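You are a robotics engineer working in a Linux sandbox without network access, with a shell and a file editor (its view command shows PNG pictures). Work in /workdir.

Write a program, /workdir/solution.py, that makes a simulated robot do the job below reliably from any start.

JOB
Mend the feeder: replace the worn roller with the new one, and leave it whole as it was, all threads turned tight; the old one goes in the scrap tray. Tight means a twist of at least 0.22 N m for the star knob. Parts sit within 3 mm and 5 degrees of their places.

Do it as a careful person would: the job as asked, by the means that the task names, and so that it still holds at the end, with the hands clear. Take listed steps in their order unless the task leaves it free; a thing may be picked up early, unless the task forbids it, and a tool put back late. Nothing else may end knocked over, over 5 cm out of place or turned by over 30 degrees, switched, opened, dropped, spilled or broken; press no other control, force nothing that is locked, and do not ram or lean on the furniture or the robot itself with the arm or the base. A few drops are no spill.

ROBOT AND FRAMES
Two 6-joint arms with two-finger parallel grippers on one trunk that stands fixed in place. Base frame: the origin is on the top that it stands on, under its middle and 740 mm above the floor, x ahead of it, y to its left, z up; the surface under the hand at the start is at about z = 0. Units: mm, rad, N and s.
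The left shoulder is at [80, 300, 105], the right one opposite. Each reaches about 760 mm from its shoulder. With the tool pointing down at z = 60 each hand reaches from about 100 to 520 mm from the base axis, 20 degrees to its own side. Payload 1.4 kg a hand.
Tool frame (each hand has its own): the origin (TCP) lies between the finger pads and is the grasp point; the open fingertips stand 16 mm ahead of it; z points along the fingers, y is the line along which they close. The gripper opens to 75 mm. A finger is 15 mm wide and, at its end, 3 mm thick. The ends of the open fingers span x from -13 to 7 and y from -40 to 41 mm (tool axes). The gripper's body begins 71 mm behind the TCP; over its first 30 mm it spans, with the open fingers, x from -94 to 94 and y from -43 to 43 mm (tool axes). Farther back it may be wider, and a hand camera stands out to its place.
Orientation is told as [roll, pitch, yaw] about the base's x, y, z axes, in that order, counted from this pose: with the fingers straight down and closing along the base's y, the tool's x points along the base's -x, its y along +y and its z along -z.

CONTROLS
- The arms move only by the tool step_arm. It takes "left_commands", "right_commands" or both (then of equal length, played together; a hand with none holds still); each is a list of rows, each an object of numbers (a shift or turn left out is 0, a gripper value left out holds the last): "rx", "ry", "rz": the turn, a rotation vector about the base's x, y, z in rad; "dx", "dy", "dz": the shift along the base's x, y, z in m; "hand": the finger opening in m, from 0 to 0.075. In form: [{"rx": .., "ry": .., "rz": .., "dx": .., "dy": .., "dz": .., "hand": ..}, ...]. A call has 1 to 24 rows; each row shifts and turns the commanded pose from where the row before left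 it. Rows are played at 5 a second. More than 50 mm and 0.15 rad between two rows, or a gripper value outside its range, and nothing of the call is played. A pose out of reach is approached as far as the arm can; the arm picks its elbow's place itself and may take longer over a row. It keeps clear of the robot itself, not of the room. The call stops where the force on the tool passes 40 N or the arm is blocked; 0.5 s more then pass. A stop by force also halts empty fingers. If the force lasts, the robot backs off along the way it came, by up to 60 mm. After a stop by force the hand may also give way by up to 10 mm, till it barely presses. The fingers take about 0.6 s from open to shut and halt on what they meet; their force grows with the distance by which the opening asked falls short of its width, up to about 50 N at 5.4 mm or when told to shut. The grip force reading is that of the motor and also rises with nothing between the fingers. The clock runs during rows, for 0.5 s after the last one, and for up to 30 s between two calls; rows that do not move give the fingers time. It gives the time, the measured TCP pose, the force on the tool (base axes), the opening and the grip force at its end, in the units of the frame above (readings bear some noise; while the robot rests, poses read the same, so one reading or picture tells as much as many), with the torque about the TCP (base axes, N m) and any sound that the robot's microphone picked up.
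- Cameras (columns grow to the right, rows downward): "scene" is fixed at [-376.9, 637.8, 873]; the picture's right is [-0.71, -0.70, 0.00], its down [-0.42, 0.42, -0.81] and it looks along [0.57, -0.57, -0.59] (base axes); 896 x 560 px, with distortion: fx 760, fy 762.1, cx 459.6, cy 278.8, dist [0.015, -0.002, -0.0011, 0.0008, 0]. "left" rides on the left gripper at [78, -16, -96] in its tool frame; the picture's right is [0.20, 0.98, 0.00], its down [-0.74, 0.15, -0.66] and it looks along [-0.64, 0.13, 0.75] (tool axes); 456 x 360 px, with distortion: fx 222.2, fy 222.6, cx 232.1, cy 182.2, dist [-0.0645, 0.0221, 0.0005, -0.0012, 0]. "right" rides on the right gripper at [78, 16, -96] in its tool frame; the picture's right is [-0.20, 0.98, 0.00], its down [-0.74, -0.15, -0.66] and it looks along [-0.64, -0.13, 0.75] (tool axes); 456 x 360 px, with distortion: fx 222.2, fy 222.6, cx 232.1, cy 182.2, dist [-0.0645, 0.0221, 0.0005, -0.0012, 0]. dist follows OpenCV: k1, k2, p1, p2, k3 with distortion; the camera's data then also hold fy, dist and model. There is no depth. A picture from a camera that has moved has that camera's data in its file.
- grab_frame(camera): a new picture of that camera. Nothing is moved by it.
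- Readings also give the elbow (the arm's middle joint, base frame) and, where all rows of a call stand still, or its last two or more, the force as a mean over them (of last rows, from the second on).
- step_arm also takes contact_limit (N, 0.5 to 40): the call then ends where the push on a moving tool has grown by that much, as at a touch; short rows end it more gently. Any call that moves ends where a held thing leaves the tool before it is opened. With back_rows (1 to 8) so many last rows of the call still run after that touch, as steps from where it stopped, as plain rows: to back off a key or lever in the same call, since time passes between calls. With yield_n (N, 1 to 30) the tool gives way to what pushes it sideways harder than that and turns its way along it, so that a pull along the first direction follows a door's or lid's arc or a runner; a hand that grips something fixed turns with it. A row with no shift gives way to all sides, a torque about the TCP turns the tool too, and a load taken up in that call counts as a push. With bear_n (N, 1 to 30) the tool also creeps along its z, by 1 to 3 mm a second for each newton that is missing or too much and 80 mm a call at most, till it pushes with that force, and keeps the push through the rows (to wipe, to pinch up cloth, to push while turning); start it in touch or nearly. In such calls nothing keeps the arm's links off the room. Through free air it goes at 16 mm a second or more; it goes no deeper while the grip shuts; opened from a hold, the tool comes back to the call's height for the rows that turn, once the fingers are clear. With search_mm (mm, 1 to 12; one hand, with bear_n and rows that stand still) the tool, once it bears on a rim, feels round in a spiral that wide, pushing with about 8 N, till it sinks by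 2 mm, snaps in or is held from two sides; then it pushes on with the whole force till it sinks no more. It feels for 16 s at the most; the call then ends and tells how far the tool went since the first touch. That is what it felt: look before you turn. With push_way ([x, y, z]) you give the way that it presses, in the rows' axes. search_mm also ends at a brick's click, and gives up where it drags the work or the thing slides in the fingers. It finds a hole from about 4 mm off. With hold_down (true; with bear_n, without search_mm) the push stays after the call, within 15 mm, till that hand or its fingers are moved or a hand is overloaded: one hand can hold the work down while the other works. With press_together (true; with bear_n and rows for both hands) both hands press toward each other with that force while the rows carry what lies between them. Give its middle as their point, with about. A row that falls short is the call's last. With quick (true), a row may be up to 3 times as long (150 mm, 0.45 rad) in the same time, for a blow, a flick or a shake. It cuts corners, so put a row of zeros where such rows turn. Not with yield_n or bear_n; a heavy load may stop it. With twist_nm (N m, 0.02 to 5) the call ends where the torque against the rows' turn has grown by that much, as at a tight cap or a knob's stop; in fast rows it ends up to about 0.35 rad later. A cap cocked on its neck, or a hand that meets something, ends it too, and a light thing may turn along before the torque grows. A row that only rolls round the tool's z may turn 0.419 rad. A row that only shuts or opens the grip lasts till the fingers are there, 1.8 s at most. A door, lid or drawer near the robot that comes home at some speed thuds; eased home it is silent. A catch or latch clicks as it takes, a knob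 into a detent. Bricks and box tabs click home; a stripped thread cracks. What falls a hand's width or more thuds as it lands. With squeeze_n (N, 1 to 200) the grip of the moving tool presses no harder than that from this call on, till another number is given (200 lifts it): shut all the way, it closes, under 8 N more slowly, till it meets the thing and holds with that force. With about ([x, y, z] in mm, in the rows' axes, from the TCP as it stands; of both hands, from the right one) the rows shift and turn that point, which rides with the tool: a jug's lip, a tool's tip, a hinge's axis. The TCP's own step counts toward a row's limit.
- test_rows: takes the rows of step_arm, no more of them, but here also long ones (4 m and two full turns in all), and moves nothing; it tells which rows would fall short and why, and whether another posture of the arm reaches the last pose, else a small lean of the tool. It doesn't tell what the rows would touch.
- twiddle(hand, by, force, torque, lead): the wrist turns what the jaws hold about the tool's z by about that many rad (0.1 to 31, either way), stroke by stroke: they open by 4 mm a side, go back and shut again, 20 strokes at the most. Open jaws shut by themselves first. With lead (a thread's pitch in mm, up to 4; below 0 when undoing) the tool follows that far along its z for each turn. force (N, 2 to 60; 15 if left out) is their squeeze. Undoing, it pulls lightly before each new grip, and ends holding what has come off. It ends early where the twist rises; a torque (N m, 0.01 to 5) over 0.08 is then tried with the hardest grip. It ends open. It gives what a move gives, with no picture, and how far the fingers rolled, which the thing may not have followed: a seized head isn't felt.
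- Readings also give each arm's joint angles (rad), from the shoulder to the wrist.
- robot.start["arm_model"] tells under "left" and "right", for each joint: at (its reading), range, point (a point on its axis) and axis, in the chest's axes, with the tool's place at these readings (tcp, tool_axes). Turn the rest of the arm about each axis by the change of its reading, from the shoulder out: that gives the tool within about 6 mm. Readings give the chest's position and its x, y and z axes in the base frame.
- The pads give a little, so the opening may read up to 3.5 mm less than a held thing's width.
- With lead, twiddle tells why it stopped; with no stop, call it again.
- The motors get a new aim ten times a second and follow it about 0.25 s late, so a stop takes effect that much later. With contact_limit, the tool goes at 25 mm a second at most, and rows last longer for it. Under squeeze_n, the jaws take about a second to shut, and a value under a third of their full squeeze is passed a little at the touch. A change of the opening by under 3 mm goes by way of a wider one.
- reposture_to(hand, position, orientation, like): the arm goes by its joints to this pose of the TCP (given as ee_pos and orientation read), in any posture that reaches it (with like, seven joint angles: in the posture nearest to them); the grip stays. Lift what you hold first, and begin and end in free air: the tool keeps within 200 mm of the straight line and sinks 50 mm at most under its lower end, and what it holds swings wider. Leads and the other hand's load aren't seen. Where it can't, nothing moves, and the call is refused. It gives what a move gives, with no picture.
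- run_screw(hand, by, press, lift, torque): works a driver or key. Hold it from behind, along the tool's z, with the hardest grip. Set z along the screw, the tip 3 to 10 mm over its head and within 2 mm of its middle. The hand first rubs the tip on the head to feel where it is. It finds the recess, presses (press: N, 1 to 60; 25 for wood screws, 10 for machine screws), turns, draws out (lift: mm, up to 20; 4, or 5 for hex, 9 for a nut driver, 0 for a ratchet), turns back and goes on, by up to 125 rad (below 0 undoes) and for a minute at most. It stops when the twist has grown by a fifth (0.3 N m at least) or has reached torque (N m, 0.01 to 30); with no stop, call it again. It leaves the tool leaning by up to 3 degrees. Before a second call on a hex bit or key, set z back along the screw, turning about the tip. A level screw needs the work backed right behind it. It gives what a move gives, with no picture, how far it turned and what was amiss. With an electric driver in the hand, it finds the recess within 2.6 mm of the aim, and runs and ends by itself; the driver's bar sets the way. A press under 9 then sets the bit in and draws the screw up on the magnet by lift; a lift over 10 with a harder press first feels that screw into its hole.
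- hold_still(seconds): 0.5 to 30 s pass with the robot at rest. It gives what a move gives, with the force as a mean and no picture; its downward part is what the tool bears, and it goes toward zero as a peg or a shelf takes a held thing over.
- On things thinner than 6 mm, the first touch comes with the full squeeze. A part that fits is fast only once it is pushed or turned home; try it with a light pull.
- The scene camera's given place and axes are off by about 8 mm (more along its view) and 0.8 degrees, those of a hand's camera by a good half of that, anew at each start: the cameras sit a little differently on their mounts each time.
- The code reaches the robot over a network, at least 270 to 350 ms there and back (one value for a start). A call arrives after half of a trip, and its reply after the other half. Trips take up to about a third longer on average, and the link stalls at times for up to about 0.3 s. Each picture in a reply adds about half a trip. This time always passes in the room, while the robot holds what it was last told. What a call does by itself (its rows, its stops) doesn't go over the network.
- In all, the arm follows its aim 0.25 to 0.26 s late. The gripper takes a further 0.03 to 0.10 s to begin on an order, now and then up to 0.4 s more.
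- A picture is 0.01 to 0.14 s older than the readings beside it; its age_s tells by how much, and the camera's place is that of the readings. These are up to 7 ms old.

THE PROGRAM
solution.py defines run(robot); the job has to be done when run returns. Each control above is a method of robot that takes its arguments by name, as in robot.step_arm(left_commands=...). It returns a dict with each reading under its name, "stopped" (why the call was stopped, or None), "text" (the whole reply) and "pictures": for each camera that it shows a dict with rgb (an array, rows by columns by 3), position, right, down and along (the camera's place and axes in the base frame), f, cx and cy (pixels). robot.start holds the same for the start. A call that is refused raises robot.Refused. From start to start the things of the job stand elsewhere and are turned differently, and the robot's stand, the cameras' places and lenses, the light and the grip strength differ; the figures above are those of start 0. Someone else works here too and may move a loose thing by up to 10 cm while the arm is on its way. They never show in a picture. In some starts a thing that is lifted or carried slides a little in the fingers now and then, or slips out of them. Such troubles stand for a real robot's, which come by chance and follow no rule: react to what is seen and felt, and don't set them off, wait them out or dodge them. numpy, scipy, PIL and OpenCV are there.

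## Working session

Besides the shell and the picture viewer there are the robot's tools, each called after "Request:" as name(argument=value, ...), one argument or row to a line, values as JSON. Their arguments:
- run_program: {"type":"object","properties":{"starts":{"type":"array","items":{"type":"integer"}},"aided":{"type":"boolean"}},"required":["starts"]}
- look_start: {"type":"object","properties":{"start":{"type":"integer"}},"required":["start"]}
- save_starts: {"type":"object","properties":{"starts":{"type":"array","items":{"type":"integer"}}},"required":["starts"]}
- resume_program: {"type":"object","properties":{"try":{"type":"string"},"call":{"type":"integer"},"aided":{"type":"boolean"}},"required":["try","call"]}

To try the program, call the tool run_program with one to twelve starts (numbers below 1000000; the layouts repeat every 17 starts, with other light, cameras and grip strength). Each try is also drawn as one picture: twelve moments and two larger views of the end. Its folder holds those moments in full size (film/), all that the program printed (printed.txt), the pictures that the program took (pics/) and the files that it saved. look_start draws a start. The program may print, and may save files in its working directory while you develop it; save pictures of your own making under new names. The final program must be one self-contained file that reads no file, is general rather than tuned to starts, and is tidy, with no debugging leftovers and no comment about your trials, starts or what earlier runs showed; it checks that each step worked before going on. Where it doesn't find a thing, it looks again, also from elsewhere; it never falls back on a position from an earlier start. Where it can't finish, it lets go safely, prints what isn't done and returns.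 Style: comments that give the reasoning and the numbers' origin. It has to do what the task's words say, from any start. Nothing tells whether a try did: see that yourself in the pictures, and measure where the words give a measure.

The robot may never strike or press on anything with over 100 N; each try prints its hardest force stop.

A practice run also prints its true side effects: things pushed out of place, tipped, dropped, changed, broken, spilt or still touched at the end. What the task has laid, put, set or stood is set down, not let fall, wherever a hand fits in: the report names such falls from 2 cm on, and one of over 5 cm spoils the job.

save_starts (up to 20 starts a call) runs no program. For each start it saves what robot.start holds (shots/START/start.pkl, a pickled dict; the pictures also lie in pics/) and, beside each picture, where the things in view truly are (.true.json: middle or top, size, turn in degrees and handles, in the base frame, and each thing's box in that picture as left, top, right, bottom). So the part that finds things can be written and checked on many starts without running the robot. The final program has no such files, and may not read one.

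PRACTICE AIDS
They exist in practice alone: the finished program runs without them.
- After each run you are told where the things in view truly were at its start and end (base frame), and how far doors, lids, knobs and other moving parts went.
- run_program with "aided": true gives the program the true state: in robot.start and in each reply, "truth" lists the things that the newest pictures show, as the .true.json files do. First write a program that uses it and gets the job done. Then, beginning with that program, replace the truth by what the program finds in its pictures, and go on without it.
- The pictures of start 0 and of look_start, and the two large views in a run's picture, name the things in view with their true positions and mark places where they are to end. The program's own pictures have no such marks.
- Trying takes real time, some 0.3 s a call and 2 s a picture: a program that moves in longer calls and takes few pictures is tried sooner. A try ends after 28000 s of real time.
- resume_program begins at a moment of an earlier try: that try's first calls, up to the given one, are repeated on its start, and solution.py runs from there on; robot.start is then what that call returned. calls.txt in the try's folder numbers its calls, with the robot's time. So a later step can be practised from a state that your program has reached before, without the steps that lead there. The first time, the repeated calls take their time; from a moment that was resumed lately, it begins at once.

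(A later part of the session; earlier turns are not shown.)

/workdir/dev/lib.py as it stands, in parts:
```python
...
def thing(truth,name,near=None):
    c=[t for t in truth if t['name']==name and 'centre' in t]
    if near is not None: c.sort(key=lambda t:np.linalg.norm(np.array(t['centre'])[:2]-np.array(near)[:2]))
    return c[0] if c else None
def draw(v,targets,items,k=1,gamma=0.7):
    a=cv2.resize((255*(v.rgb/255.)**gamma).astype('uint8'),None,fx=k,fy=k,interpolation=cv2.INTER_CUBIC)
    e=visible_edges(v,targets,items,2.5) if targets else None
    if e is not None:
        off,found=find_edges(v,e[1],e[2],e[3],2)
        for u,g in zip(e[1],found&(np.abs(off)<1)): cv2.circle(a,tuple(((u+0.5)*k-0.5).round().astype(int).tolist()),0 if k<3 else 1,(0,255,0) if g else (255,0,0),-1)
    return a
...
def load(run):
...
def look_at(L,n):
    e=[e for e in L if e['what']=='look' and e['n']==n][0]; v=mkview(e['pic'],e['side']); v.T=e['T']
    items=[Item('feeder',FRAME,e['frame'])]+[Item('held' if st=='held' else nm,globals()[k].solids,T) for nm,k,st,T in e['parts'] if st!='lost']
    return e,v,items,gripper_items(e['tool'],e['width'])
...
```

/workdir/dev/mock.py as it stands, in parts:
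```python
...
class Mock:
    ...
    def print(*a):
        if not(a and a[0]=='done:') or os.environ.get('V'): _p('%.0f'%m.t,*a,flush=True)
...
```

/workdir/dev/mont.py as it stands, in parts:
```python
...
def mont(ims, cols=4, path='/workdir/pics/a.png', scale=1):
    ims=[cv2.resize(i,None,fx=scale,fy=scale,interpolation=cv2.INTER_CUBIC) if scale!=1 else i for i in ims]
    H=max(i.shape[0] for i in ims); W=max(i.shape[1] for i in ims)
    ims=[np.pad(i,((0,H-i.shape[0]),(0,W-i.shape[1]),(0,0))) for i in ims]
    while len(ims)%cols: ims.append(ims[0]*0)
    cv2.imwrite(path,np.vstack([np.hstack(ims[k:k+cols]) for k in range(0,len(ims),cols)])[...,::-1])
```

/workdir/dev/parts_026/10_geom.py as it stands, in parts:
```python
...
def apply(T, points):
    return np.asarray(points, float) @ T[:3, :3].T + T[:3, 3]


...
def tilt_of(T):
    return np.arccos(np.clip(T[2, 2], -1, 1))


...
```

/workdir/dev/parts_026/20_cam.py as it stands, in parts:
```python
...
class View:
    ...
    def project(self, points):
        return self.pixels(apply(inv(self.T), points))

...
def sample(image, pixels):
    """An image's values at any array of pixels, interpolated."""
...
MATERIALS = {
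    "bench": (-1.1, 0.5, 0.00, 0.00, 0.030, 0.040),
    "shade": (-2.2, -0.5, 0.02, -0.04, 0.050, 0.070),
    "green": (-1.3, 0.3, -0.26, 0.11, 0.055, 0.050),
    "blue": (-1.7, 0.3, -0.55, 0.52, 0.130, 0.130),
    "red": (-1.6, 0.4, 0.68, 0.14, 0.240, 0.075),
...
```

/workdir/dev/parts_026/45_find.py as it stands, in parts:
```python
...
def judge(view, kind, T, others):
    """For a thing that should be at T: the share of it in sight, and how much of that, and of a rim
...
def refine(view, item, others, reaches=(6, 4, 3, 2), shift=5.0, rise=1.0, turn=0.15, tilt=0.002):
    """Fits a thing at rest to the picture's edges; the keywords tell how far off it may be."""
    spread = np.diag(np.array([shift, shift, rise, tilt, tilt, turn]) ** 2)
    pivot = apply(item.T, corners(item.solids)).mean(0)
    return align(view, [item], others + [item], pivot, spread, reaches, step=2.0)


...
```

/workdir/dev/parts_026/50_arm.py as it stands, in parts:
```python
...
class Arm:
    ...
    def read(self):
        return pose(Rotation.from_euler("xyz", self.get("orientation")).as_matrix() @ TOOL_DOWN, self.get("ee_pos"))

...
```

```bash
cd /workdir/dev; cat > t_trk.py <<'EOF'
exec(open('lib.py').read())
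ims=[]
for run,ns in (('032_start111',(49,51,53,55,58)),('032_start107',None)):
    L=load(run)
    looks=[e for e in L if e['what']=='look']
    if ns is None: ns=[e['n'] for e in looks if e['n']>45][:7]
    for n in ns:
        e,v,items,rob=look_at(L,n)
        kn=[i for i in items if i.name=='left knob']
        t=thing(e['truth'] or [],'star knob')
        print(run,n,[(k.T[:3,3].round(1),np.degrees(tilt_of(k.T)).round()) for k in kn],[ (x['name'],x.get('centre')) for x in (e['truth'] or []) if 'knob' in x['name']])
        ims.append(draw(v,kn,items+rob))
mont(ims,4)
EOF
python3 t_trk.py; cat 2>/dev/null parts/40_fit.py parts/45_find.py
```

```text
032_start111 49 [(array([244.9, 478.2,  26.1]), np.float64(180.0))] [('star knob', [245.0, 478.0, 13.0]), ('star knob', [320.0, 185.0, 110.0])]
032_start111 51 [(array([244.9, 478.6,  25.9]), np.float64(180.0))] [('star knob', [245.0, 478.0, 13.0]), ('star knob', [320.0, 185.0, 110.0])]
032_start111 53 [(array([319.8, 415.3, 105. ]), np.float64(0.0))] [('star knob', [245.0, 478.0, 13.0]), ('star knob', [320.0, 185.0, 110.0])]
032_start111 55 [(array([319.8, 415.3, 105. ]), np.float64(0.0))] [('star knob', [245.0, 478.0, 13.0]), ('star knob', [320.0, 185.0, 110.0])]
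032_start111 58 [(array([245.3, 478.2,  25.9]), np.float64(180.0))] [('star knob', [245.0, 478.0, 13.0]), ('star knob', [320.0, 185.0, 110.0])]
032_start107 49 [] [('star knob', [333.0, 163.0, 29.0]), ('star knob', [370.0, -65.0, 110.0])]
032_start107 51 [(array([335.3, 162.8,  16.3]), np.float64(0.0))] [('star knob', [333.0, 163.0, 29.0]), ('star knob', [370.0, -65.0, 110.0])]
032_start107 53 [(array([335.3, 162.8,  16.3]), np.float64(0.0))] [('star knob', [333.0, 163.0, 29.0]), ('star knob', [370.0, -65.0, 110.0])]
032_start107 56 [(array([335.2, 162.5,  16. ]), np.float64(0.0))] [('star knob', [333.0, 163.0, 29.0]), ('star knob', [370.0, -65.0, 110.0])]
032_start107 58 [] [('star knob', [333.0, 163.0, 29.0]), ('star knob', [370.0, -65.0, 110.0])]
032_start107 60 [(array([335.3, 162.8,  16.3]), np.float64(0.0))] [('star knob', [333.0, 163.0, 29.0]), ('star knob', [370.0, -65.0, 110.0])]
032_start107 62 [(array([335.3, 162.8,  16.3]), np.float64(0.0))] [('star knob', [333.0, 163.0, 29.0]), ('star knob', [370.0, -65.0, 110.0])]

# ---------------------------------------------------------------- fitting shapes to pictures

def cast(view, items, pixels):
    """For each pixel the distance to what it sees, and that solid's number in the list of
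    (item, solid) pairs that is returned with them. -1 stands for the bench, which counts as far off:
    it must not hide a thing that has been put a little too low."""
    rays = unit(view.rays(pixels)) @ view.T[:3, :3].T
    origin = view.T[:3, 3]
    depth, seen, pairs = np.full(len(pixels), 1e6), np.full(len(pixels), -1), []
    for item in items:
        local_origin, local_rays = apply(inv(item.T), origin), rays @ item.T[:3, :3]
        for solid in item.solids:
            distance = solid.hit(local_origin, local_rays)
            nearer = distance < depth
            depth[nearer], seen[nearer] = distance[nearer], len(pairs)
            pairs.append((item, solid))
    return depth, seen, pairs


def outline(view, item, solid, step):
    """Points (base frame) along a solid's silhouette, with their pixels and outward normals."""
    local = apply(inv(view.T) @ item.T, solid.points)
    if local[:, 2].min() < 5:
        return None
    flat = local[:, :2] / local[:, 2:]
    a = cv2.convexHull(flat.astype(np.float32), returnPoints=False)[:, 0]
    b = np.roll(a, -1)
    lengths = np.linalg.norm(flat[b] - flat[a], axis=1) * view.K[0, 0] + 1e-9
    ends = np.r_[0, np.cumsum(lengths)]
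    count = int(np.clip(ends[-1] / step, 10, 600))
    along = (np.arange(count) + 0.5) * ends[-1] / count
    k = np.searchsorted(ends, along) - 1
    a, b, share = a[k], b[k], (along - ends[k]) / lengths[k]
    share = share * local[a, 2] / (share * local[a, 2] + (1 - share) * local[b, 2])   # undoes the perspective
    run = solid.points[b] - solid.points[a]
    points = apply(item.T, solid.points[a] + share[:, None] * run)
    pixels = view.project(points)
    tangent = unit(view.project(points + 0.1 * unit(run) @ item.T[:3, :3].T) - pixels)
    keep = view.inside(pixels, 4)
    return points[keep], pixels[keep], np.column_stack([tangent[:, 1], -tangent[:, 0]])[keep]


def contrast(inner, outer):
    """The change of colour to expect from one material to another. Brightness counts only at
    black and white things: on the others it is mostly shading."""
    low, high, a, b = np.array(MATERIALS[outer][:4]) - np.array(MATERIALS[inner][:4])
    telling = {inner, outer} & {"black", "white"} and not {inner, outer} & {"blue", "worn", "brass", "red"}
    return np.array([0.35 * np.clip((low + high) / 2, -1, 1) if telling else 0.0, a, b])


def visible_edges(view, targets, items, step):
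    """The stretches of the targets' outlines that nothing hides and that part two colours."""
    found = [(item, solid, outline(view, item, solid, step)) for item in targets for solid in item.solids]
    found = [entry for entry in found if entry[2] is not None and len(entry[2][0])]
    if not found:
        return None
    points, pixels, normals = (np.vstack([entry[2][k] for entry in found]) for k in range(3))
    depth, seen, pairs = cast(view, items, np.vstack([pixels + k * normals for k in (-0.8, 0.8, 3.0)]))
    depth, seen = depth.reshape(3, -1), seen.reshape(3, -1)
    own = np.concatenate([[pairs.index((item, solid))] * len(line[0]) for item, solid, line in found])
    names = list(MATERIALS)
    kind = np.array([names.index(solid.material) for _, solid in pairs] + [names.index("bench")])
    of_hand = np.array([item.name == "robot" for item, _ in pairs] + [False])
    table = np.array([[contrast(inner, outer) for outer in names] for inner in names])
    change = table[kind[own], kind[seen[1]]]
    keep = ((seen[0] == own) & (depth[1] > depth[0] - 6) & (kind[seen[1]] == kind[seen[2]]) & ~of_hand[seen[2]]
            & (np.linalg.norm(change, axis=1) > 0.13))
    return (points[keep], pixels[keep], normals[keep], change[keep]) if keep.sum() >= 6 else None


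def find_edges(view, pixels, normals, change, reach):
    """How far out along each normal the expected edge lies (px), and whether there is one."""
    steps = np.arange(-reach - 2, reach + 2.01, 0.5)
    lines = pixels[:, None] + steps[None, :, None] * normals[:, None]
    side = np.column_stack([-normals[:, 1], normals[:, 0]])[:, None]
    both = np.dstack([view.rgb.astype(np.float32)]), view.colour
    rgb, colour = ((sample(image, lines - side) + sample(image, lines) + sample(image, lines + side)) / 3
                   for image in both)
    slope = rgb[:, 4:-2] - rgb[:, 2:-4]
    grey = slope.mean(2)
    slope = np.sqrt(grey ** 2 + 3 * ((slope - grey[..., None]) ** 2).sum(2))   # hue counts more than shading
    across = (colour[:, 7:-1] + colour[:, 8:] - colour[:, 1:-7] - colour[:, :-8]) * [0.175, 0.5, 0.5]
    agree = np.clip((across * change[:, None]).sum(2) / (change ** 2).sum(1)[:, None], 0, 0.8)
    before, here, after, steps = slope[:, :-2], slope[:, 1:-1], slope[:, 2:], steps[4:-4]
    score = agree * np.sqrt(np.minimum(here, 40)) * np.exp(-0.5 * (steps / reach) ** 2)
    score[(here < before) | (here < after) | (here < 3) | (agree < 0.25)] = 0
    best = np.arange(len(pixels)), score.argmax(1)
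    bend = np.minimum(before[best] - 2 * here[best] + after[best], -1e-6)
    return steps[best[1]] + 0.25 * (before[best] - after[best]) / bend, score[best] > 0


def twist_pose(twist, pivot):
    """The motion that shifts by twist[:3] and turns by twist[3:] about the pivot."""
    R = rot(twist[3:])
    return pose(R, pivot + twist[:3] - R @ pivot)


def twist_of(motion, pivot):
    return np.r_[apply(motion, pivot) - pivot, rotvec(motion[:3, :3])]


class Fit:
    """What a picture tells of a pose: the share of the outline that was found in it, how many points
    that are, and the information (inverse covariance) on a twist about the pivot. least is that share
    for the level shift that is borne out the worst: a bar that has slid lengthwise keeps its long edges."""
    share, least, count, info = 0.0, 0.0, 0, np.zeros((6, 6))


def align(view, targets, items, pivot, spread, reaches, start=None, camera=False, step=3.0):
    """Moves the targets (or, with camera, the camera and the items that ride with it) till
    their outlines lie on the picture's edges. spread is the covariance of that motion as a twist
    about the pivot, and start the twist by which they have been moved already."""
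    fit, prior = Fit(), np.linalg.inv(spread)
    done = np.eye(4) if start is None else twist_pose(start, pivot)
    for reach in reaches:
        edges = visible_edges(view, targets, items, step)
        if edges is None:
            return Fit()
        points, pixels, normals, change = edges
        offset, found = find_edges(view, pixels, normals, change, reach)
        rates = np.empty((len(points), 6))
        for k in range(6):
            nudge = np.eye(6)[k] * (0.05 if k < 3 else 5e-4)
            moved = view.project(apply(twist_pose(-nudge if camera else nudge, pivot), points))
            rates[:, k] = ((moved - pixels) * normals).sum(1) / nudge[k]
        # Edges are found to 0.3 px, but some ten neighbours share an error, so each counts as 1 px.
        so_far, twist = twist_of(done, pivot), np.zeros(6)
        for scale in np.geomspace(max(reach, 1.0), max(0.5, reach / 5), 6):
            weight = found / (1 + ((offset - rates @ twist) / scale) ** 2)
            info = rates.T @ (rates * weight[:, None])
            twist = np.linalg.solve(info + prior, rates.T @ (weight * offset) - prior @ so_far)
        motion = twist_pose(twist, pivot)
        done = motion @ done
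        if camera:
            view.T = motion @ view.T
        for item in items:
            if item.name in RIDING if camera else item in targets:
                item.T = motion @ item.T
        good = found & (np.abs(offset - rates @ twist) < 1.0)
        fit.share, fit.count, fit.info = good.mean(), int(good.sum()), info
    ways = np.linspace(0, np.pi, 36, endpoint=False)
    telling = (rates[:, :2] @ [np.cos(ways), np.sin(ways)]) ** 2
    fit.least = (telling[good].sum(0) / (telling.sum(0) + 1e-9)).min()
    return fit


def likeness_map(view, material, hidden, cell):
    """How much each cell of the picture speaks for (over 0) or against a material."""
    value = likeness(view.colour, material).astype(np.float32)
    value = cv2.resize(value, (view.width // cell, view.height // cell), interpolation=cv2.INTER_AREA)
    return np.where(hidden, 0, np.minimum(value, 0.6) - 0.2).astype(np.float32)


def cells(view, cell, border=0):
    rows, columns = view.height // cell + 2 * border, view.width // cell + 2 * border
    grid = np.stack(np.meshgrid(np.arange(columns), np.arange(rows)), -1)
    return ((grid - border + 0.5) * cell - 0.5).reshape(-1, 2), (rows, columns)


def rough_turn(view, targets, items, span, cell=4):
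    """The turn of a hand's camera (base axes), within span px, that best lays the targets' colours
    on the picture's. From afar a wrong place of the camera looks the same as a turn."""
    border = int(np.ceil(span / cell))
    pixels, shape = cells(view, cell)
    _, seen, _ = cast(view, [item for item in items if item.name in RIDING], pixels)
    hidden = (seen >= 0).reshape(shape)
    pixels, shape = cells(view, cell, border)
    _, seen, pairs = cast(view, [item for item in items if item.name not in RIDING], pixels)
    worth = {"blue": 2.0, "green": 1.0, "black": 1.5, "alu": 0.7, "white": 1.5, "worn": 2.0}
    layers = {m: np.array([item in targets and solid.material == m for item, solid in pairs] + [False])[seen]
              .reshape(shape) * np.float32(w) for m, w in worth.items()}
    around = cv2.dilate((sum(layers.values()) > 0).astype(np.uint8), np.ones((7, 7), np.uint8))
    layers["bench"] = (around * (seen < 0).reshape(shape)).astype(np.float32) * 0.7
    maps = {m: likeness_map(view, m, hidden, cell) for m in layers}
    centre = (view.K[:2, 2] + 0.5) / cell - 0.5 + border
    best = (-np.inf, None)
    for roll in np.radians([0, -3, 3, -6, 6]):
        warp = cv2.getRotationMatrix2D(tuple(centre), np.degrees(roll), 1.0)
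        score = sum(cv2.matchTemplate(cv2.warpAffine(layers[m], warp, shape[::-1]), maps[m], cv2.TM_CCORR)
                    for m in layers)
        _, top, _, at = cv2.minMaxLoc(score)
        if top > best[0]:
            best = top, (np.array(at) - border) * cell, roll, warp
    # The turn that carries the layers' pixels to where they were found, fitted over those pixels.
    _, shift, roll, warp = best
    was = pixels[(around > 0).ravel()][::7]
    if len(was) < 3:
        return np.zeros(3)
    now = ((((was + 0.5) / cell - 0.5 + border) @ warp[:, :2].T + warp[:, 2]) - border + 0.5) * cell - 0.5 - shift
    turn = Rotation.align_vectors(unit(view.rays(was)), unit(view.rays(now)))[0].as_rotvec()
    return view.T[:3, :3] @ turn


def fit_mount(shots, mount, mirrored):
    """The camera's pose in the tool frame, from the fingers' outlines in pictures at known openings.
    The given mount is some 5 mm off, which would go straight into every grip."""
    flip = np.array([1, -1 if mirrored else 1, 1])

    def lines(width):
        points, runs, sides = [], [], []
        for side, line in FINGER_LINES.items():
            for k, count in enumerate((12, 7, 2, 4, 14)[:5 if width > 60 else 3]):
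                share = (np.arange(count) + 0.5) / count * (0.8 if k == 4 else 0.86) + (0 if k == 4 else 0.07)
                points.append(line[k] + [0, side * width / 2, 0] + share[:, None] * (line[k + 1] - line[k]))
                runs += [unit(line[k + 1] - line[k])] * count
                sides += [-side * flip[1]] * count
        return np.vstack(points) * flip, np.array(runs) * flip, np.array(sides)

    prior = np.diag([1 / 4.0 ** 2] * 3 + [1 / 0.004 ** 2] * 3)
    total, share = np.zeros(6), 0.0
    for reach in (22, 16, 10, 6, 4, 3, 2):
        rates, offsets = [], []
        for view, width in shots:
            points, runs, sides = lines(width)
            at = lambda twist: view.pixels(apply(inv(twist_pose(twist, mount[:3, 3]) @ mount), points))
            pixels = at(total)
            tangent = unit(view.pixels(apply(inv(twist_pose(total, mount[:3, 3]) @ mount), points + 0.1 * runs)) - pixels)
            normals = np.column_stack([tangent[:, 1], -tangent[:, 0]]) * sides[:, None]
            offset, found = find_edges(view, pixels, normals, np.tile([0.3, 0.03, -0.03], (len(points), 1)), reach)
            nudges = np.diag([0.05] * 3 + [5e-4] * 3)
            rates.append(np.column_stack([((at(total + n) - pixels) * normals).sum(1) / n.sum() for n in nudges])[found])
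            offsets.append(offset[found])
        rates, offsets, twist = np.vstack(rates), np.concatenate(offsets), np.zeros(6)
        for scale in np.geomspace(reach, max(0.4, reach / 5), 6):
            weight = 2 / (1 + ((offsets - rates @ twist) / scale) ** 2)
            twist = np.linalg.solve(rates.T @ (rates * weight[:, None]) + prior,
                                    rates.T @ (weight * offsets) - prior @ total)
        total = total + twist
        share = (np.abs(offsets - rates @ twist) < 1).sum() / sum(len(lines(width)[0]) for _, width in shots)
    return twist_pose(total, mount[:3, 3]) @ mount, share


# ---------------------------------------------------------------- finding things by colour and shape

def suits(colour, material):
    """From 0 to 1; full where a colour is within one and a half spreads of the material's."""
    value = np.minimum(likeness(colour, material) / 0.3, 1).astype(np.float32)
    return np.maximum(value, suits(colour, "shade")) if material == "bench" else value


def materials_seen(view, items, pixels):
    """For each pixel the material that it should show, and how far away. The robot has many colours."""
    depth, seen, pairs = cast(view, items, pixels.reshape(-1, 2))
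    names = ["robot" if item.name in RIDING else solid.material for item, solid in pairs] + ["bench"]
    return np.array(names)[seen].reshape(pixels.shape[:-1]), depth.reshape(pixels.shape[:-1])


def widen(mask, by):
    return cv2.dilate(mask.astype(np.uint8), cv2.getStructuringElement(cv2.MORPH_ELLIPSE, (2 * by + 1,) * 2)) > 0


def accounted_for(colour, known, slack):
    """Where a known thing, give or take some cells, explains the colour."""
    result = widen(known == "robot", slack)
    for material in set(known.flat) - {"robot", "bench"}:
        result |= widen(known == material, slack) & (suits(colour, material) > 0.5)
    return result


def patches(view, kind, others, levels, expected=None):
    """Places on the levels where the picture shows a patch of the kind's colour that is about large
    enough, and that none of the known things accounts for. For each level, the likeliest come first."""
    pixels, shape = cells(view, 2)
    coarse, coarse_shape = cells(view, 6)
    known = materials_seen(view, others, coarse.reshape(coarse_shape + (2,)))[0]
    known = known[np.ix_(*(np.minimum(np.arange(n) // 3, most - 1) for n, most in zip(shape, coarse_shape)))]
    colour = sample(view.colour, pixels).reshape(shape + (3,))
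    mask = (suits(colour, kind.material) > 0.5) & ~accounted_for(colour, known, 3)
    for level in levels:
        places = view.on_level(pixels, level + kind.middle[2]).reshape(shape + (3,))
        near = mask & (np.abs(places[..., 0] - 280) < 380) & (np.abs(places[..., 1]) < 800)
        count, labels = cv2.connectedComponents(cv2.morphologyEx(near.astype(np.uint8), cv2.MORPH_OPEN, np.ones((2, 2))))
        area = (2 * np.linalg.norm(places - view.T[:3, 3], axis=2) / view.K[0, 0]) ** 2
        sums = [np.bincount(labels.ravel(), (area * value).ravel(), count)[1:] for value in (1, *places.transpose(2, 0, 1))]
        share = sums[0] / np.prod(np.sort(kind.size)[1:])
        centres = np.column_stack([sums[1] / sums[0], sums[2] / sums[0], np.full(count - 1, level)])
        odd = np.abs(np.log(share)) + (0 if expected is None else np.linalg.norm(centres - expected, axis=1) / 150)
        yield from centres[[k for k in np.argsort(odd) if 0.06 < share[k] < 6][:5]]


class Patch:
    """The picture laid flat around a place, at a kind's mid height, to be compared with its shape."""

    def __init__(self, view, kind, others, place, span):
        self.view, self.kind, self.place = view, kind, place
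        self.cell = np.clip(kind.size.max() / 28, 1.2, 4.5)
        centre = place + kind.middle
        slant = np.linalg.norm((view.T[:3, 3] - centre)[:2]) / max(view.T[2, 3] - centre[2], 1)
        half = int((np.hypot(*kind.size[:2]) / 2 + kind.size[2] * min(slant, 2) * 0.7) / self.cell) + 6
        self.free = int(span / self.cell)
        self.window = np.s_[self.free:self.free + 2 * half + 1, self.free:self.free + 2 * half + 1]
        steps = np.arange(-half - self.free, half + self.free + 1) * self.cell
        points = centre + np.dstack([*np.meshgrid(steps, steps), np.zeros((len(steps),) * 2)])
        self.pixels = view.project(points)
        known, self.depth = materials_seen(view, others, self.pixels)
        self.covered = self.depth < np.linalg.norm(points - view.T[:3, 3], axis=2) - kind.size[2] / 2
        colour = sample(view.colour, self.pixels)
        self.suits = {m: suits(colour, m) for m in {solid.material for solid in kind.solids}}
        own = self.suits[kind.material]
        self.suits["bench"] = np.where(known == "bench", suits(colour, "bench"), 1 - own)
        # What would look the same without the thing tells nothing.
        self.telling = view.inside(self.pixels) & ~widen(known == "robot", 2) & ~(accounted_for(colour, known, 2) & (own > 0.5))

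    def layers(self, T):
        """Where each material shows with the thing at T ("bench" is a rim around it), and how far away."""
        seen, depth = materials_seen(self.view, [Item("", self.kind.solids, T)], self.pixels[self.window])
        layers = {m: seen == m for m in self.suits}
        layers["bench"] = widen(seen != "bench", 5) & ~widen(seen != "bench", 1)
        return layers, depth

    def slide(self, lying):
        """Slides the shape over the picture; gives the best score and the pose there. The rim can only
        count against it, or bare bench would outdo a thing that is mostly hidden."""
        weight = self.telling & ~self.covered
        worth = {m: (value - 1) * 0.6 if m == "bench" else value - 0.45 for m, value in self.suits.items()}
        score = sum(cv2.matchTemplate(worth[m] * weight, layer.astype(np.float32), cv2.TM_CCORR)
                    for m, layer in self.layers(shifted(lying, self.place))[0].items())
        _, top, _, at = cv2.minMaxLoc(score)
        return top, shifted(lying, self.place + np.r_[np.subtract(at, self.free) * self.cell, 0])


def judge(view, kind, T, others):
    """For a thing that should be at T: the share of it in sight, and how much of that, and of a rim
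    around it, has the right colour."""
    patch = Patch(view, kind, others, kind.footing(T), 0)
    layers, depth = patch.layers(T)
    right = sum(patch.suits[m] * layer for m, layer in layers.items())
    rim = layers.pop("bench") & patch.telling
    whole = np.any(list(layers.values()), axis=0)
    inside = whole & patch.telling & (depth < patch.depth + 1)
    if not inside.any() or not rim.any():
        return 0.0, 0.0
    return inside.sum() / whole.sum(), right[inside].mean() * right[rim].mean()


def refine(view, item, others, reaches=(6, 4, 3, 2), shift=5.0, rise=1.0, turn=0.15, tilt=0.002):
    """Fits a thing at rest to the picture's edges; the keywords tell how far off it may be."""
    spread = np.diag(np.array([shift, shift, rise, tilt, tilt, turn]) ** 2)
    pivot = apply(item.T, corners(item.solids)).mean(0)
    return align(view, [item], others + [item], pivot, spread, reaches, step=2.0)


def guesses(view, kind, others, place, least):
    """For each way of lying, the pose near a place that suits the picture best, if it suits it at all."""
    size = kind.size.max()
    patch = Patch(view, kind, others, place, 0.6 * size)
    for rest in kind.rests:
        # With this step of turn the ends are 6 mm off at the most.
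        _, T = max(map(patch.slide, kind.lying(rest, np.clip(24 / size, 0.12, 0.3))), key=lambda found: found[0])
        sight, match = judge(view, kind, T, others)
        if sight > 0.15 and match > least:
            yield T


def feeder_in(view, levels):
    """The feeder's pose in a picture, or None. A camera that looks at a flat angle, and is tilted by a
    degree, puts the bench 25 mm too high or low and the feeder 80 mm off. So the feeder's height is left
    free, and its size tells the distance. Half of it may be hidden; a false match has a tenth of the edges."""
    best = (100, None)
    for place in patches(view, FEEDER, view.robot, levels):
        for T in guesses(view, FEEDER, view.robot, place, 0.1):
            item = Item("", FEEDER.solids, T)
            fit = refine(view, item, view.robot, (10, 8, 6, 4, 3, 2, 2), shift=40, rise=15, tilt=0.01)
            if fit.share > 0.3 and fit.count > best[0]:
                best = fit.count, item.T
            if fit.share > 0.55 and fit.count > 150:
                return item.T
    return best[1]
```

View /workdir/pics/a.png

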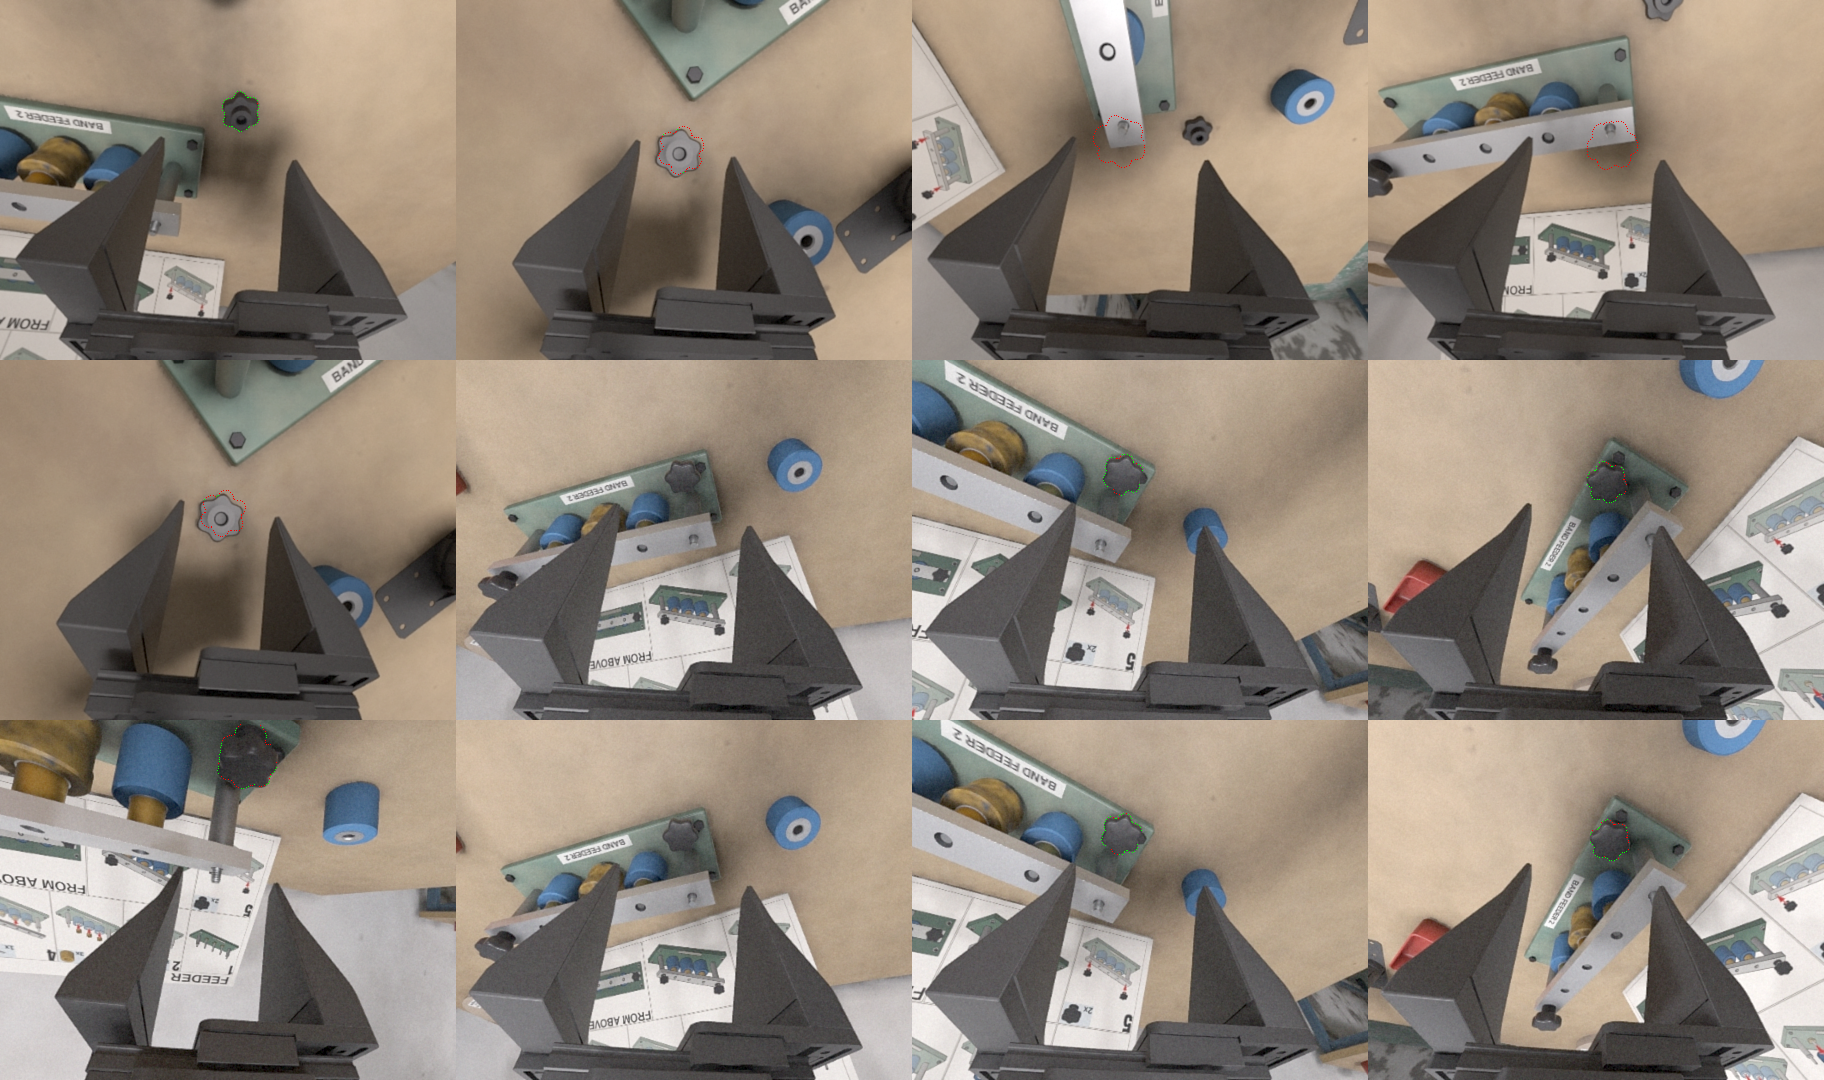

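```bash
cd /workdir/dev; cat > t_trk.py <<'EOF'
exec(open('lib.py').read())
for run,ns,T0 in (('032_start111',(51,58,65),None),('032_start107',(56,65,74),None)):
    L=load(run)
    for n in ns:
        e,v,items,rob=look_at(L,n)
        kn=[i for i in items if i.name=='left knob']
        if not kn: print(run,n,'none'); continue
        it=kn[0]; others=[i for i in items if i is not it]+rob
        fit=refine(v,it,others,(10,7,5,3,2,2),5.0,0.7)
        print(run,n,'share %.2f least %.2f count %d'%(fit.share,fit.least,fit.count),judge(v,KNOB,it.T,others),it.T[:3,3])
        c=sample(v.colour,v.project(apply(it.T,np.array([[12,0,13.],[0,12,13],[-12,0,13]])))); print(c.round(2).tolist())
print(MATERIALS)
EOF
python3 t_trk.py; cat parts/20_cam.py; grep -n "not where" /workdir/runs/*/trace.txt | cut -c1-150 | grep -v 032_start1[01][17]
```

```text
032_start111 51 share 0.50 least 0.45 count 42 (np.float64(1.0), np.float32(0.11558804)) [245.   482.17  26.53]
[[-0.20000000298023224, -0.14000000059604645, 0.2199999988079071], [-0.009999999776482582, -0.15000000596046448, 0.2199999988079071], [-0.029999999329447746, -0.15000000596046448, 0.2199999988079071]]
032_start111 58 share 0.36 least 0.33 count 30 (np.float64(1.0), np.float32(0.124430865)) [244.93 483.48  26.16]
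[[-0.17000000178813934, -0.15000000596046448, 0.2199999988079071], [-0.0, -0.14000000059604645, 0.23000000417232513], [-0.009999999776482582, -0.15000000596046448, 0.2199999988079071]]
032_start111 65 share 0.38 least 0.38 count 32 (np.float64(1.0), np.float32(0.12367695)) [244.9  483.39  26.2 ]
[[-0.1599999964237213, -0.14000000059604645, 0.23000000417232513], [-0.019999999552965164, -0.15000000596046448, 0.2199999988079071], [-0.019999999552965164, -0.15000000596046448, 0.2199999988079071]]
032_start107 56 share 0.64 least 0.52 count 61 (np.float64(1.0), np.float32(4.8519087e-05)) [337.02 162.93  15.82]
[[-0.6000000238418579, -0.2199999988079071, 0.5899999737739563], [-0.4699999988079071, -0.20000000298023224, 0.5799999833106995], [-0.6100000143051147, -0.17000000178813934, 0.5600000023841858]]
032_start107 65 share 0.60 least 0.46 count 60 (np.float64(1.0), np.float32(9.4494615e-05)) [336.75 162.73  15.84]
[[-0.6299999952316284, -0.28999999165534973, 0.6000000238418579], [-0.46000000834465027, -0.17000000178813934, 0.6299999952316284], [-0.5899999737739563, -0.20999999344348907, 0.5400000214576721]]
032_start107 74 share 0.63 least 0.57 count 59 (np.float64(1.0), np.float32(7.3329036e-05)) [336.85 163.    15.76]
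[[-0.6299999952316284, -0.23000000417232513, 0.6100000143051147], [-0.47999998927116394, -0.18000000715255737, 0.5899999737739563], [-0.5899999737739563, -0.18000000715255737, 0.5899999737739563]]
{'bench': (-1.1, 0.5, 0.0, 0.0, 0.03, 0.04), 'shade': (-2.2, -0.5, 0.02, -0.04, 0.05, 0.07), 'green': (-1.3, 0.3, -0.26, 0.11, 0.055, 0.05), 'blue': (-1.7, 0.3, -0.55, 0.52, 0.13, 0.13), 'red': (-1.6, 0.4, 0.68, 0.14, 0.24, 0.075), 'black': (-2.6, -0.65, -0.14, 0.21, 0.07, 0.08), 'alu': (-0.6, 0.9, -0.13, 0.19, 0.06, 0.07), 'steel': (-1.0, 0.4, -0.15, 0.17, 0.06, 0.07), 'white': (-0.4, 0.9, -0.16, 0.21, 0.04, 0.05), 'worn': (-1.5, 0.1, 0.08, -0.34, 0.07, 0.13), 'brass': (-1.5, 0.4, 0.13, -0.5, 0.09, 0.2)}

# ---------------------------------------------------------------- pictures

class View:
    """One picture with its lens and its place T (columns: right, down, along)."""

    def __init__(self, picture):
        self.rgb = np.ascontiguousarray(picture["rgb"])
        self.height, self.width = self.rgb.shape[:2]
        self.K = np.array([[picture["f"], 0, picture["cx"]],
                           [0, picture.get("fy", picture["f"]), picture["cy"]], [0, 0, 1.0]])
        self.dist = np.array(picture.get("dist", np.zeros(5)), float)
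        u, _, vt = np.linalg.svd(np.array([picture["right"], picture["down"], picture["along"]], float).T)
        self.given = pose(u @ vt, picture["position"])
        self.T = self.given

    def pixels(self, local):
        """Pixels of points that are given in the camera's own axes."""
        depth = np.maximum(local[..., 2], 1e-3)
        x, y = np.clip(local[..., 0] / depth, -3, 3), np.clip(local[..., 1] / depth, -3, 3)
        k1, k2, p1, p2, k3 = self.dist
        r2 = x * x + y * y
        radial = 1 + r2 * (k1 + r2 * (k2 + r2 * k3))
        u = x * radial + 2 * p1 * x * y + p2 * (r2 + 2 * x * x)
        v = y * radial + p1 * (r2 + 2 * y * y) + 2 * p2 * x * y
        return np.stack([u * self.K[0, 0] + self.K[0, 2], v * self.K[1, 1] + self.K[1, 2]], -1)

    def project(self, points):
        return self.pixels(apply(inv(self.T), points))

    def rays(self, pixels):
        """Directions through pixels, in the camera's own axes, with a depth of 1."""
        flat = cv2.undistortPoints(np.asarray(pixels, float).reshape(-1, 1, 2), self.K, self.dist)[:, 0]
        return np.column_stack([flat, np.ones(len(flat))])

    def on_level(self, pixels, z):
        """Where the rays through pixels meet the level plane at height z."""
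        rays = self.rays(pixels) @ self.T[:3, :3].T
        reach = (z - self.T[2, 3]) / np.minimum(rays[:, 2], -1e-3)
        return self.T[:3, 3] + rays * reach[:, None]

    def inside(self, pixels, border=1.0):
        u, v = pixels[..., 0], pixels[..., 1]
        return (u >= border) & (v >= border) & (u <= self.width - 1 - border) & (v <= self.height - 1 - border)


def sample(image, pixels):
    """An image's values at any array of pixels, interpolated."""
    flat = pixels.reshape(1, -1, 2).astype(np.float32)
    parts = [cv2.remap(image, flat[:, i:i + 30000], None, cv2.INTER_LINEAR, borderMode=cv2.BORDER_REPLICATE)[0]
             for i in range(0, flat.shape[1], 30000)]
    if not parts:
        return np.zeros(pixels.shape[:-1] + image.shape[2:], image.dtype)
    return np.concatenate(parts).reshape(pixels.shape[:-1] + image.shape[2:])


# Each material in log colour, counted from the bench top in the same picture, which cancels the
# light and the camera's cast: least and most brightness, log(R/G), log(B/G), and their spread.
MATERIALS = {
    "bench": (-1.1, 0.5, 0.00, 0.00, 0.030, 0.040),
    "shade": (-2.2, -0.5, 0.02, -0.04, 0.050, 0.070),
    "green": (-1.3, 0.3, -0.26, 0.11, 0.055, 0.050),
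    "blue": (-1.7, 0.3, -0.55, 0.52, 0.130, 0.130),
    "red": (-1.6, 0.4, 0.68, 0.14, 0.240, 0.075),
    "black": (-2.6, -0.65, -0.14, 0.21, 0.070, 0.080),
    "alu": (-0.6, 0.9, -0.13, 0.19, 0.060, 0.070),
    "steel": (-1.0, 0.4, -0.15, 0.17, 0.060, 0.070),
    "white": (-0.4, 0.9, -0.16, 0.21, 0.040, 0.050),
    "worn": (-1.5, 0.1, 0.08, -0.34, 0.070, 0.130),
    "brass": (-1.5, 0.4, 0.13, -0.50, 0.090, 0.200),
}


def log_colour(rgb):
    logs = np.log(cv2.GaussianBlur(rgb.astype(np.float32), (0, 0), 0.7) + 8)   # 8 tames the grain in the dark
    return np.dstack([logs.mean(2), logs[..., 0] - logs[..., 1], logs[..., 2] - logs[..., 1]])


def bench_colour(view, raw):
    """The commonest orange among the pixels that look at the bench within the arms' reach."""
    grid = np.mgrid[2:view.width:4, 2:view.height:4].reshape(2, -1).T
    spot = view.on_level(grid, 0)
    colour = raw[grid[:, 1], grid[:, 0]]
    colour = colour[(np.abs(spot[:, 0] - 270) < 250) & (np.abs(spot[:, 1]) < 600) & (colour[:, 0] > 3.8)
                    & (colour[:, 2] < -0.03) & (colour[:, 1] < 0.45)]
    warmth = colour[:, 1] - colour[:, 2]
    if len(colour) < 300 or np.percentile(warmth, 85) < 0.15:
        return None
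    middle = np.median(colour[warmth > np.percentile(warmth, 85) - 0.08], 0)
    for width in (0.08, 0.05, 0.04):
        near = np.linalg.norm(colour[:, 1:] - middle[1:], axis=1) < width
        if near.any():
            middle = np.median(colour[near], 0)
    return middle


def likeness(colour, material):
    """From 0 to 1: how well colours suit a material."""
    low, high, a, b, spread_a, spread_b = MATERIALS[material]
    off = np.maximum(np.maximum(low - colour[..., 0], colour[..., 0] - high), 0) / 0.15
    return np.exp(-0.5 * (off ** 2 + ((colour[..., 1] - a) / spread_a) ** 2 + ((colour[..., 2] - b) / spread_b) ** 2))
/workdir/runs/014_start22/trace.txt:140:493 #217 the right knob is not where it was
/workdir/runs/015_start26/trace.txt:96:371 #149 the worn roller is not where it was
/workdir/runs/017_start26/trace.txt:156:544 #228 the left knob is not where it was
/workdir/runs/017_start28/trace.txt:117:413 #183 the bar is not where it was
/workdir/runs/018_start28/trace.txt:11:427 #6 the bar is not where it was
/workdir/runs/020_start28/trace.txt:27:451 #27 the right knob was not where it had been
/workdir/runs/021_start28/trace.txt:11:431 #8 the bar was not where it had been
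/workdir/runs/023_start28/trace.txt:11:431 #8 the bar was not where it had been
/workdir/runs/025_start39/trace.txt:156:659 #271 the left knob was not where it had been
/workdir/runs/031_start16/trace.txt:257:868 #398 the left knob was not where it had been
/workdir/runs/032_start105/trace.txt:149:482 #221 the collar was not where it had been
```

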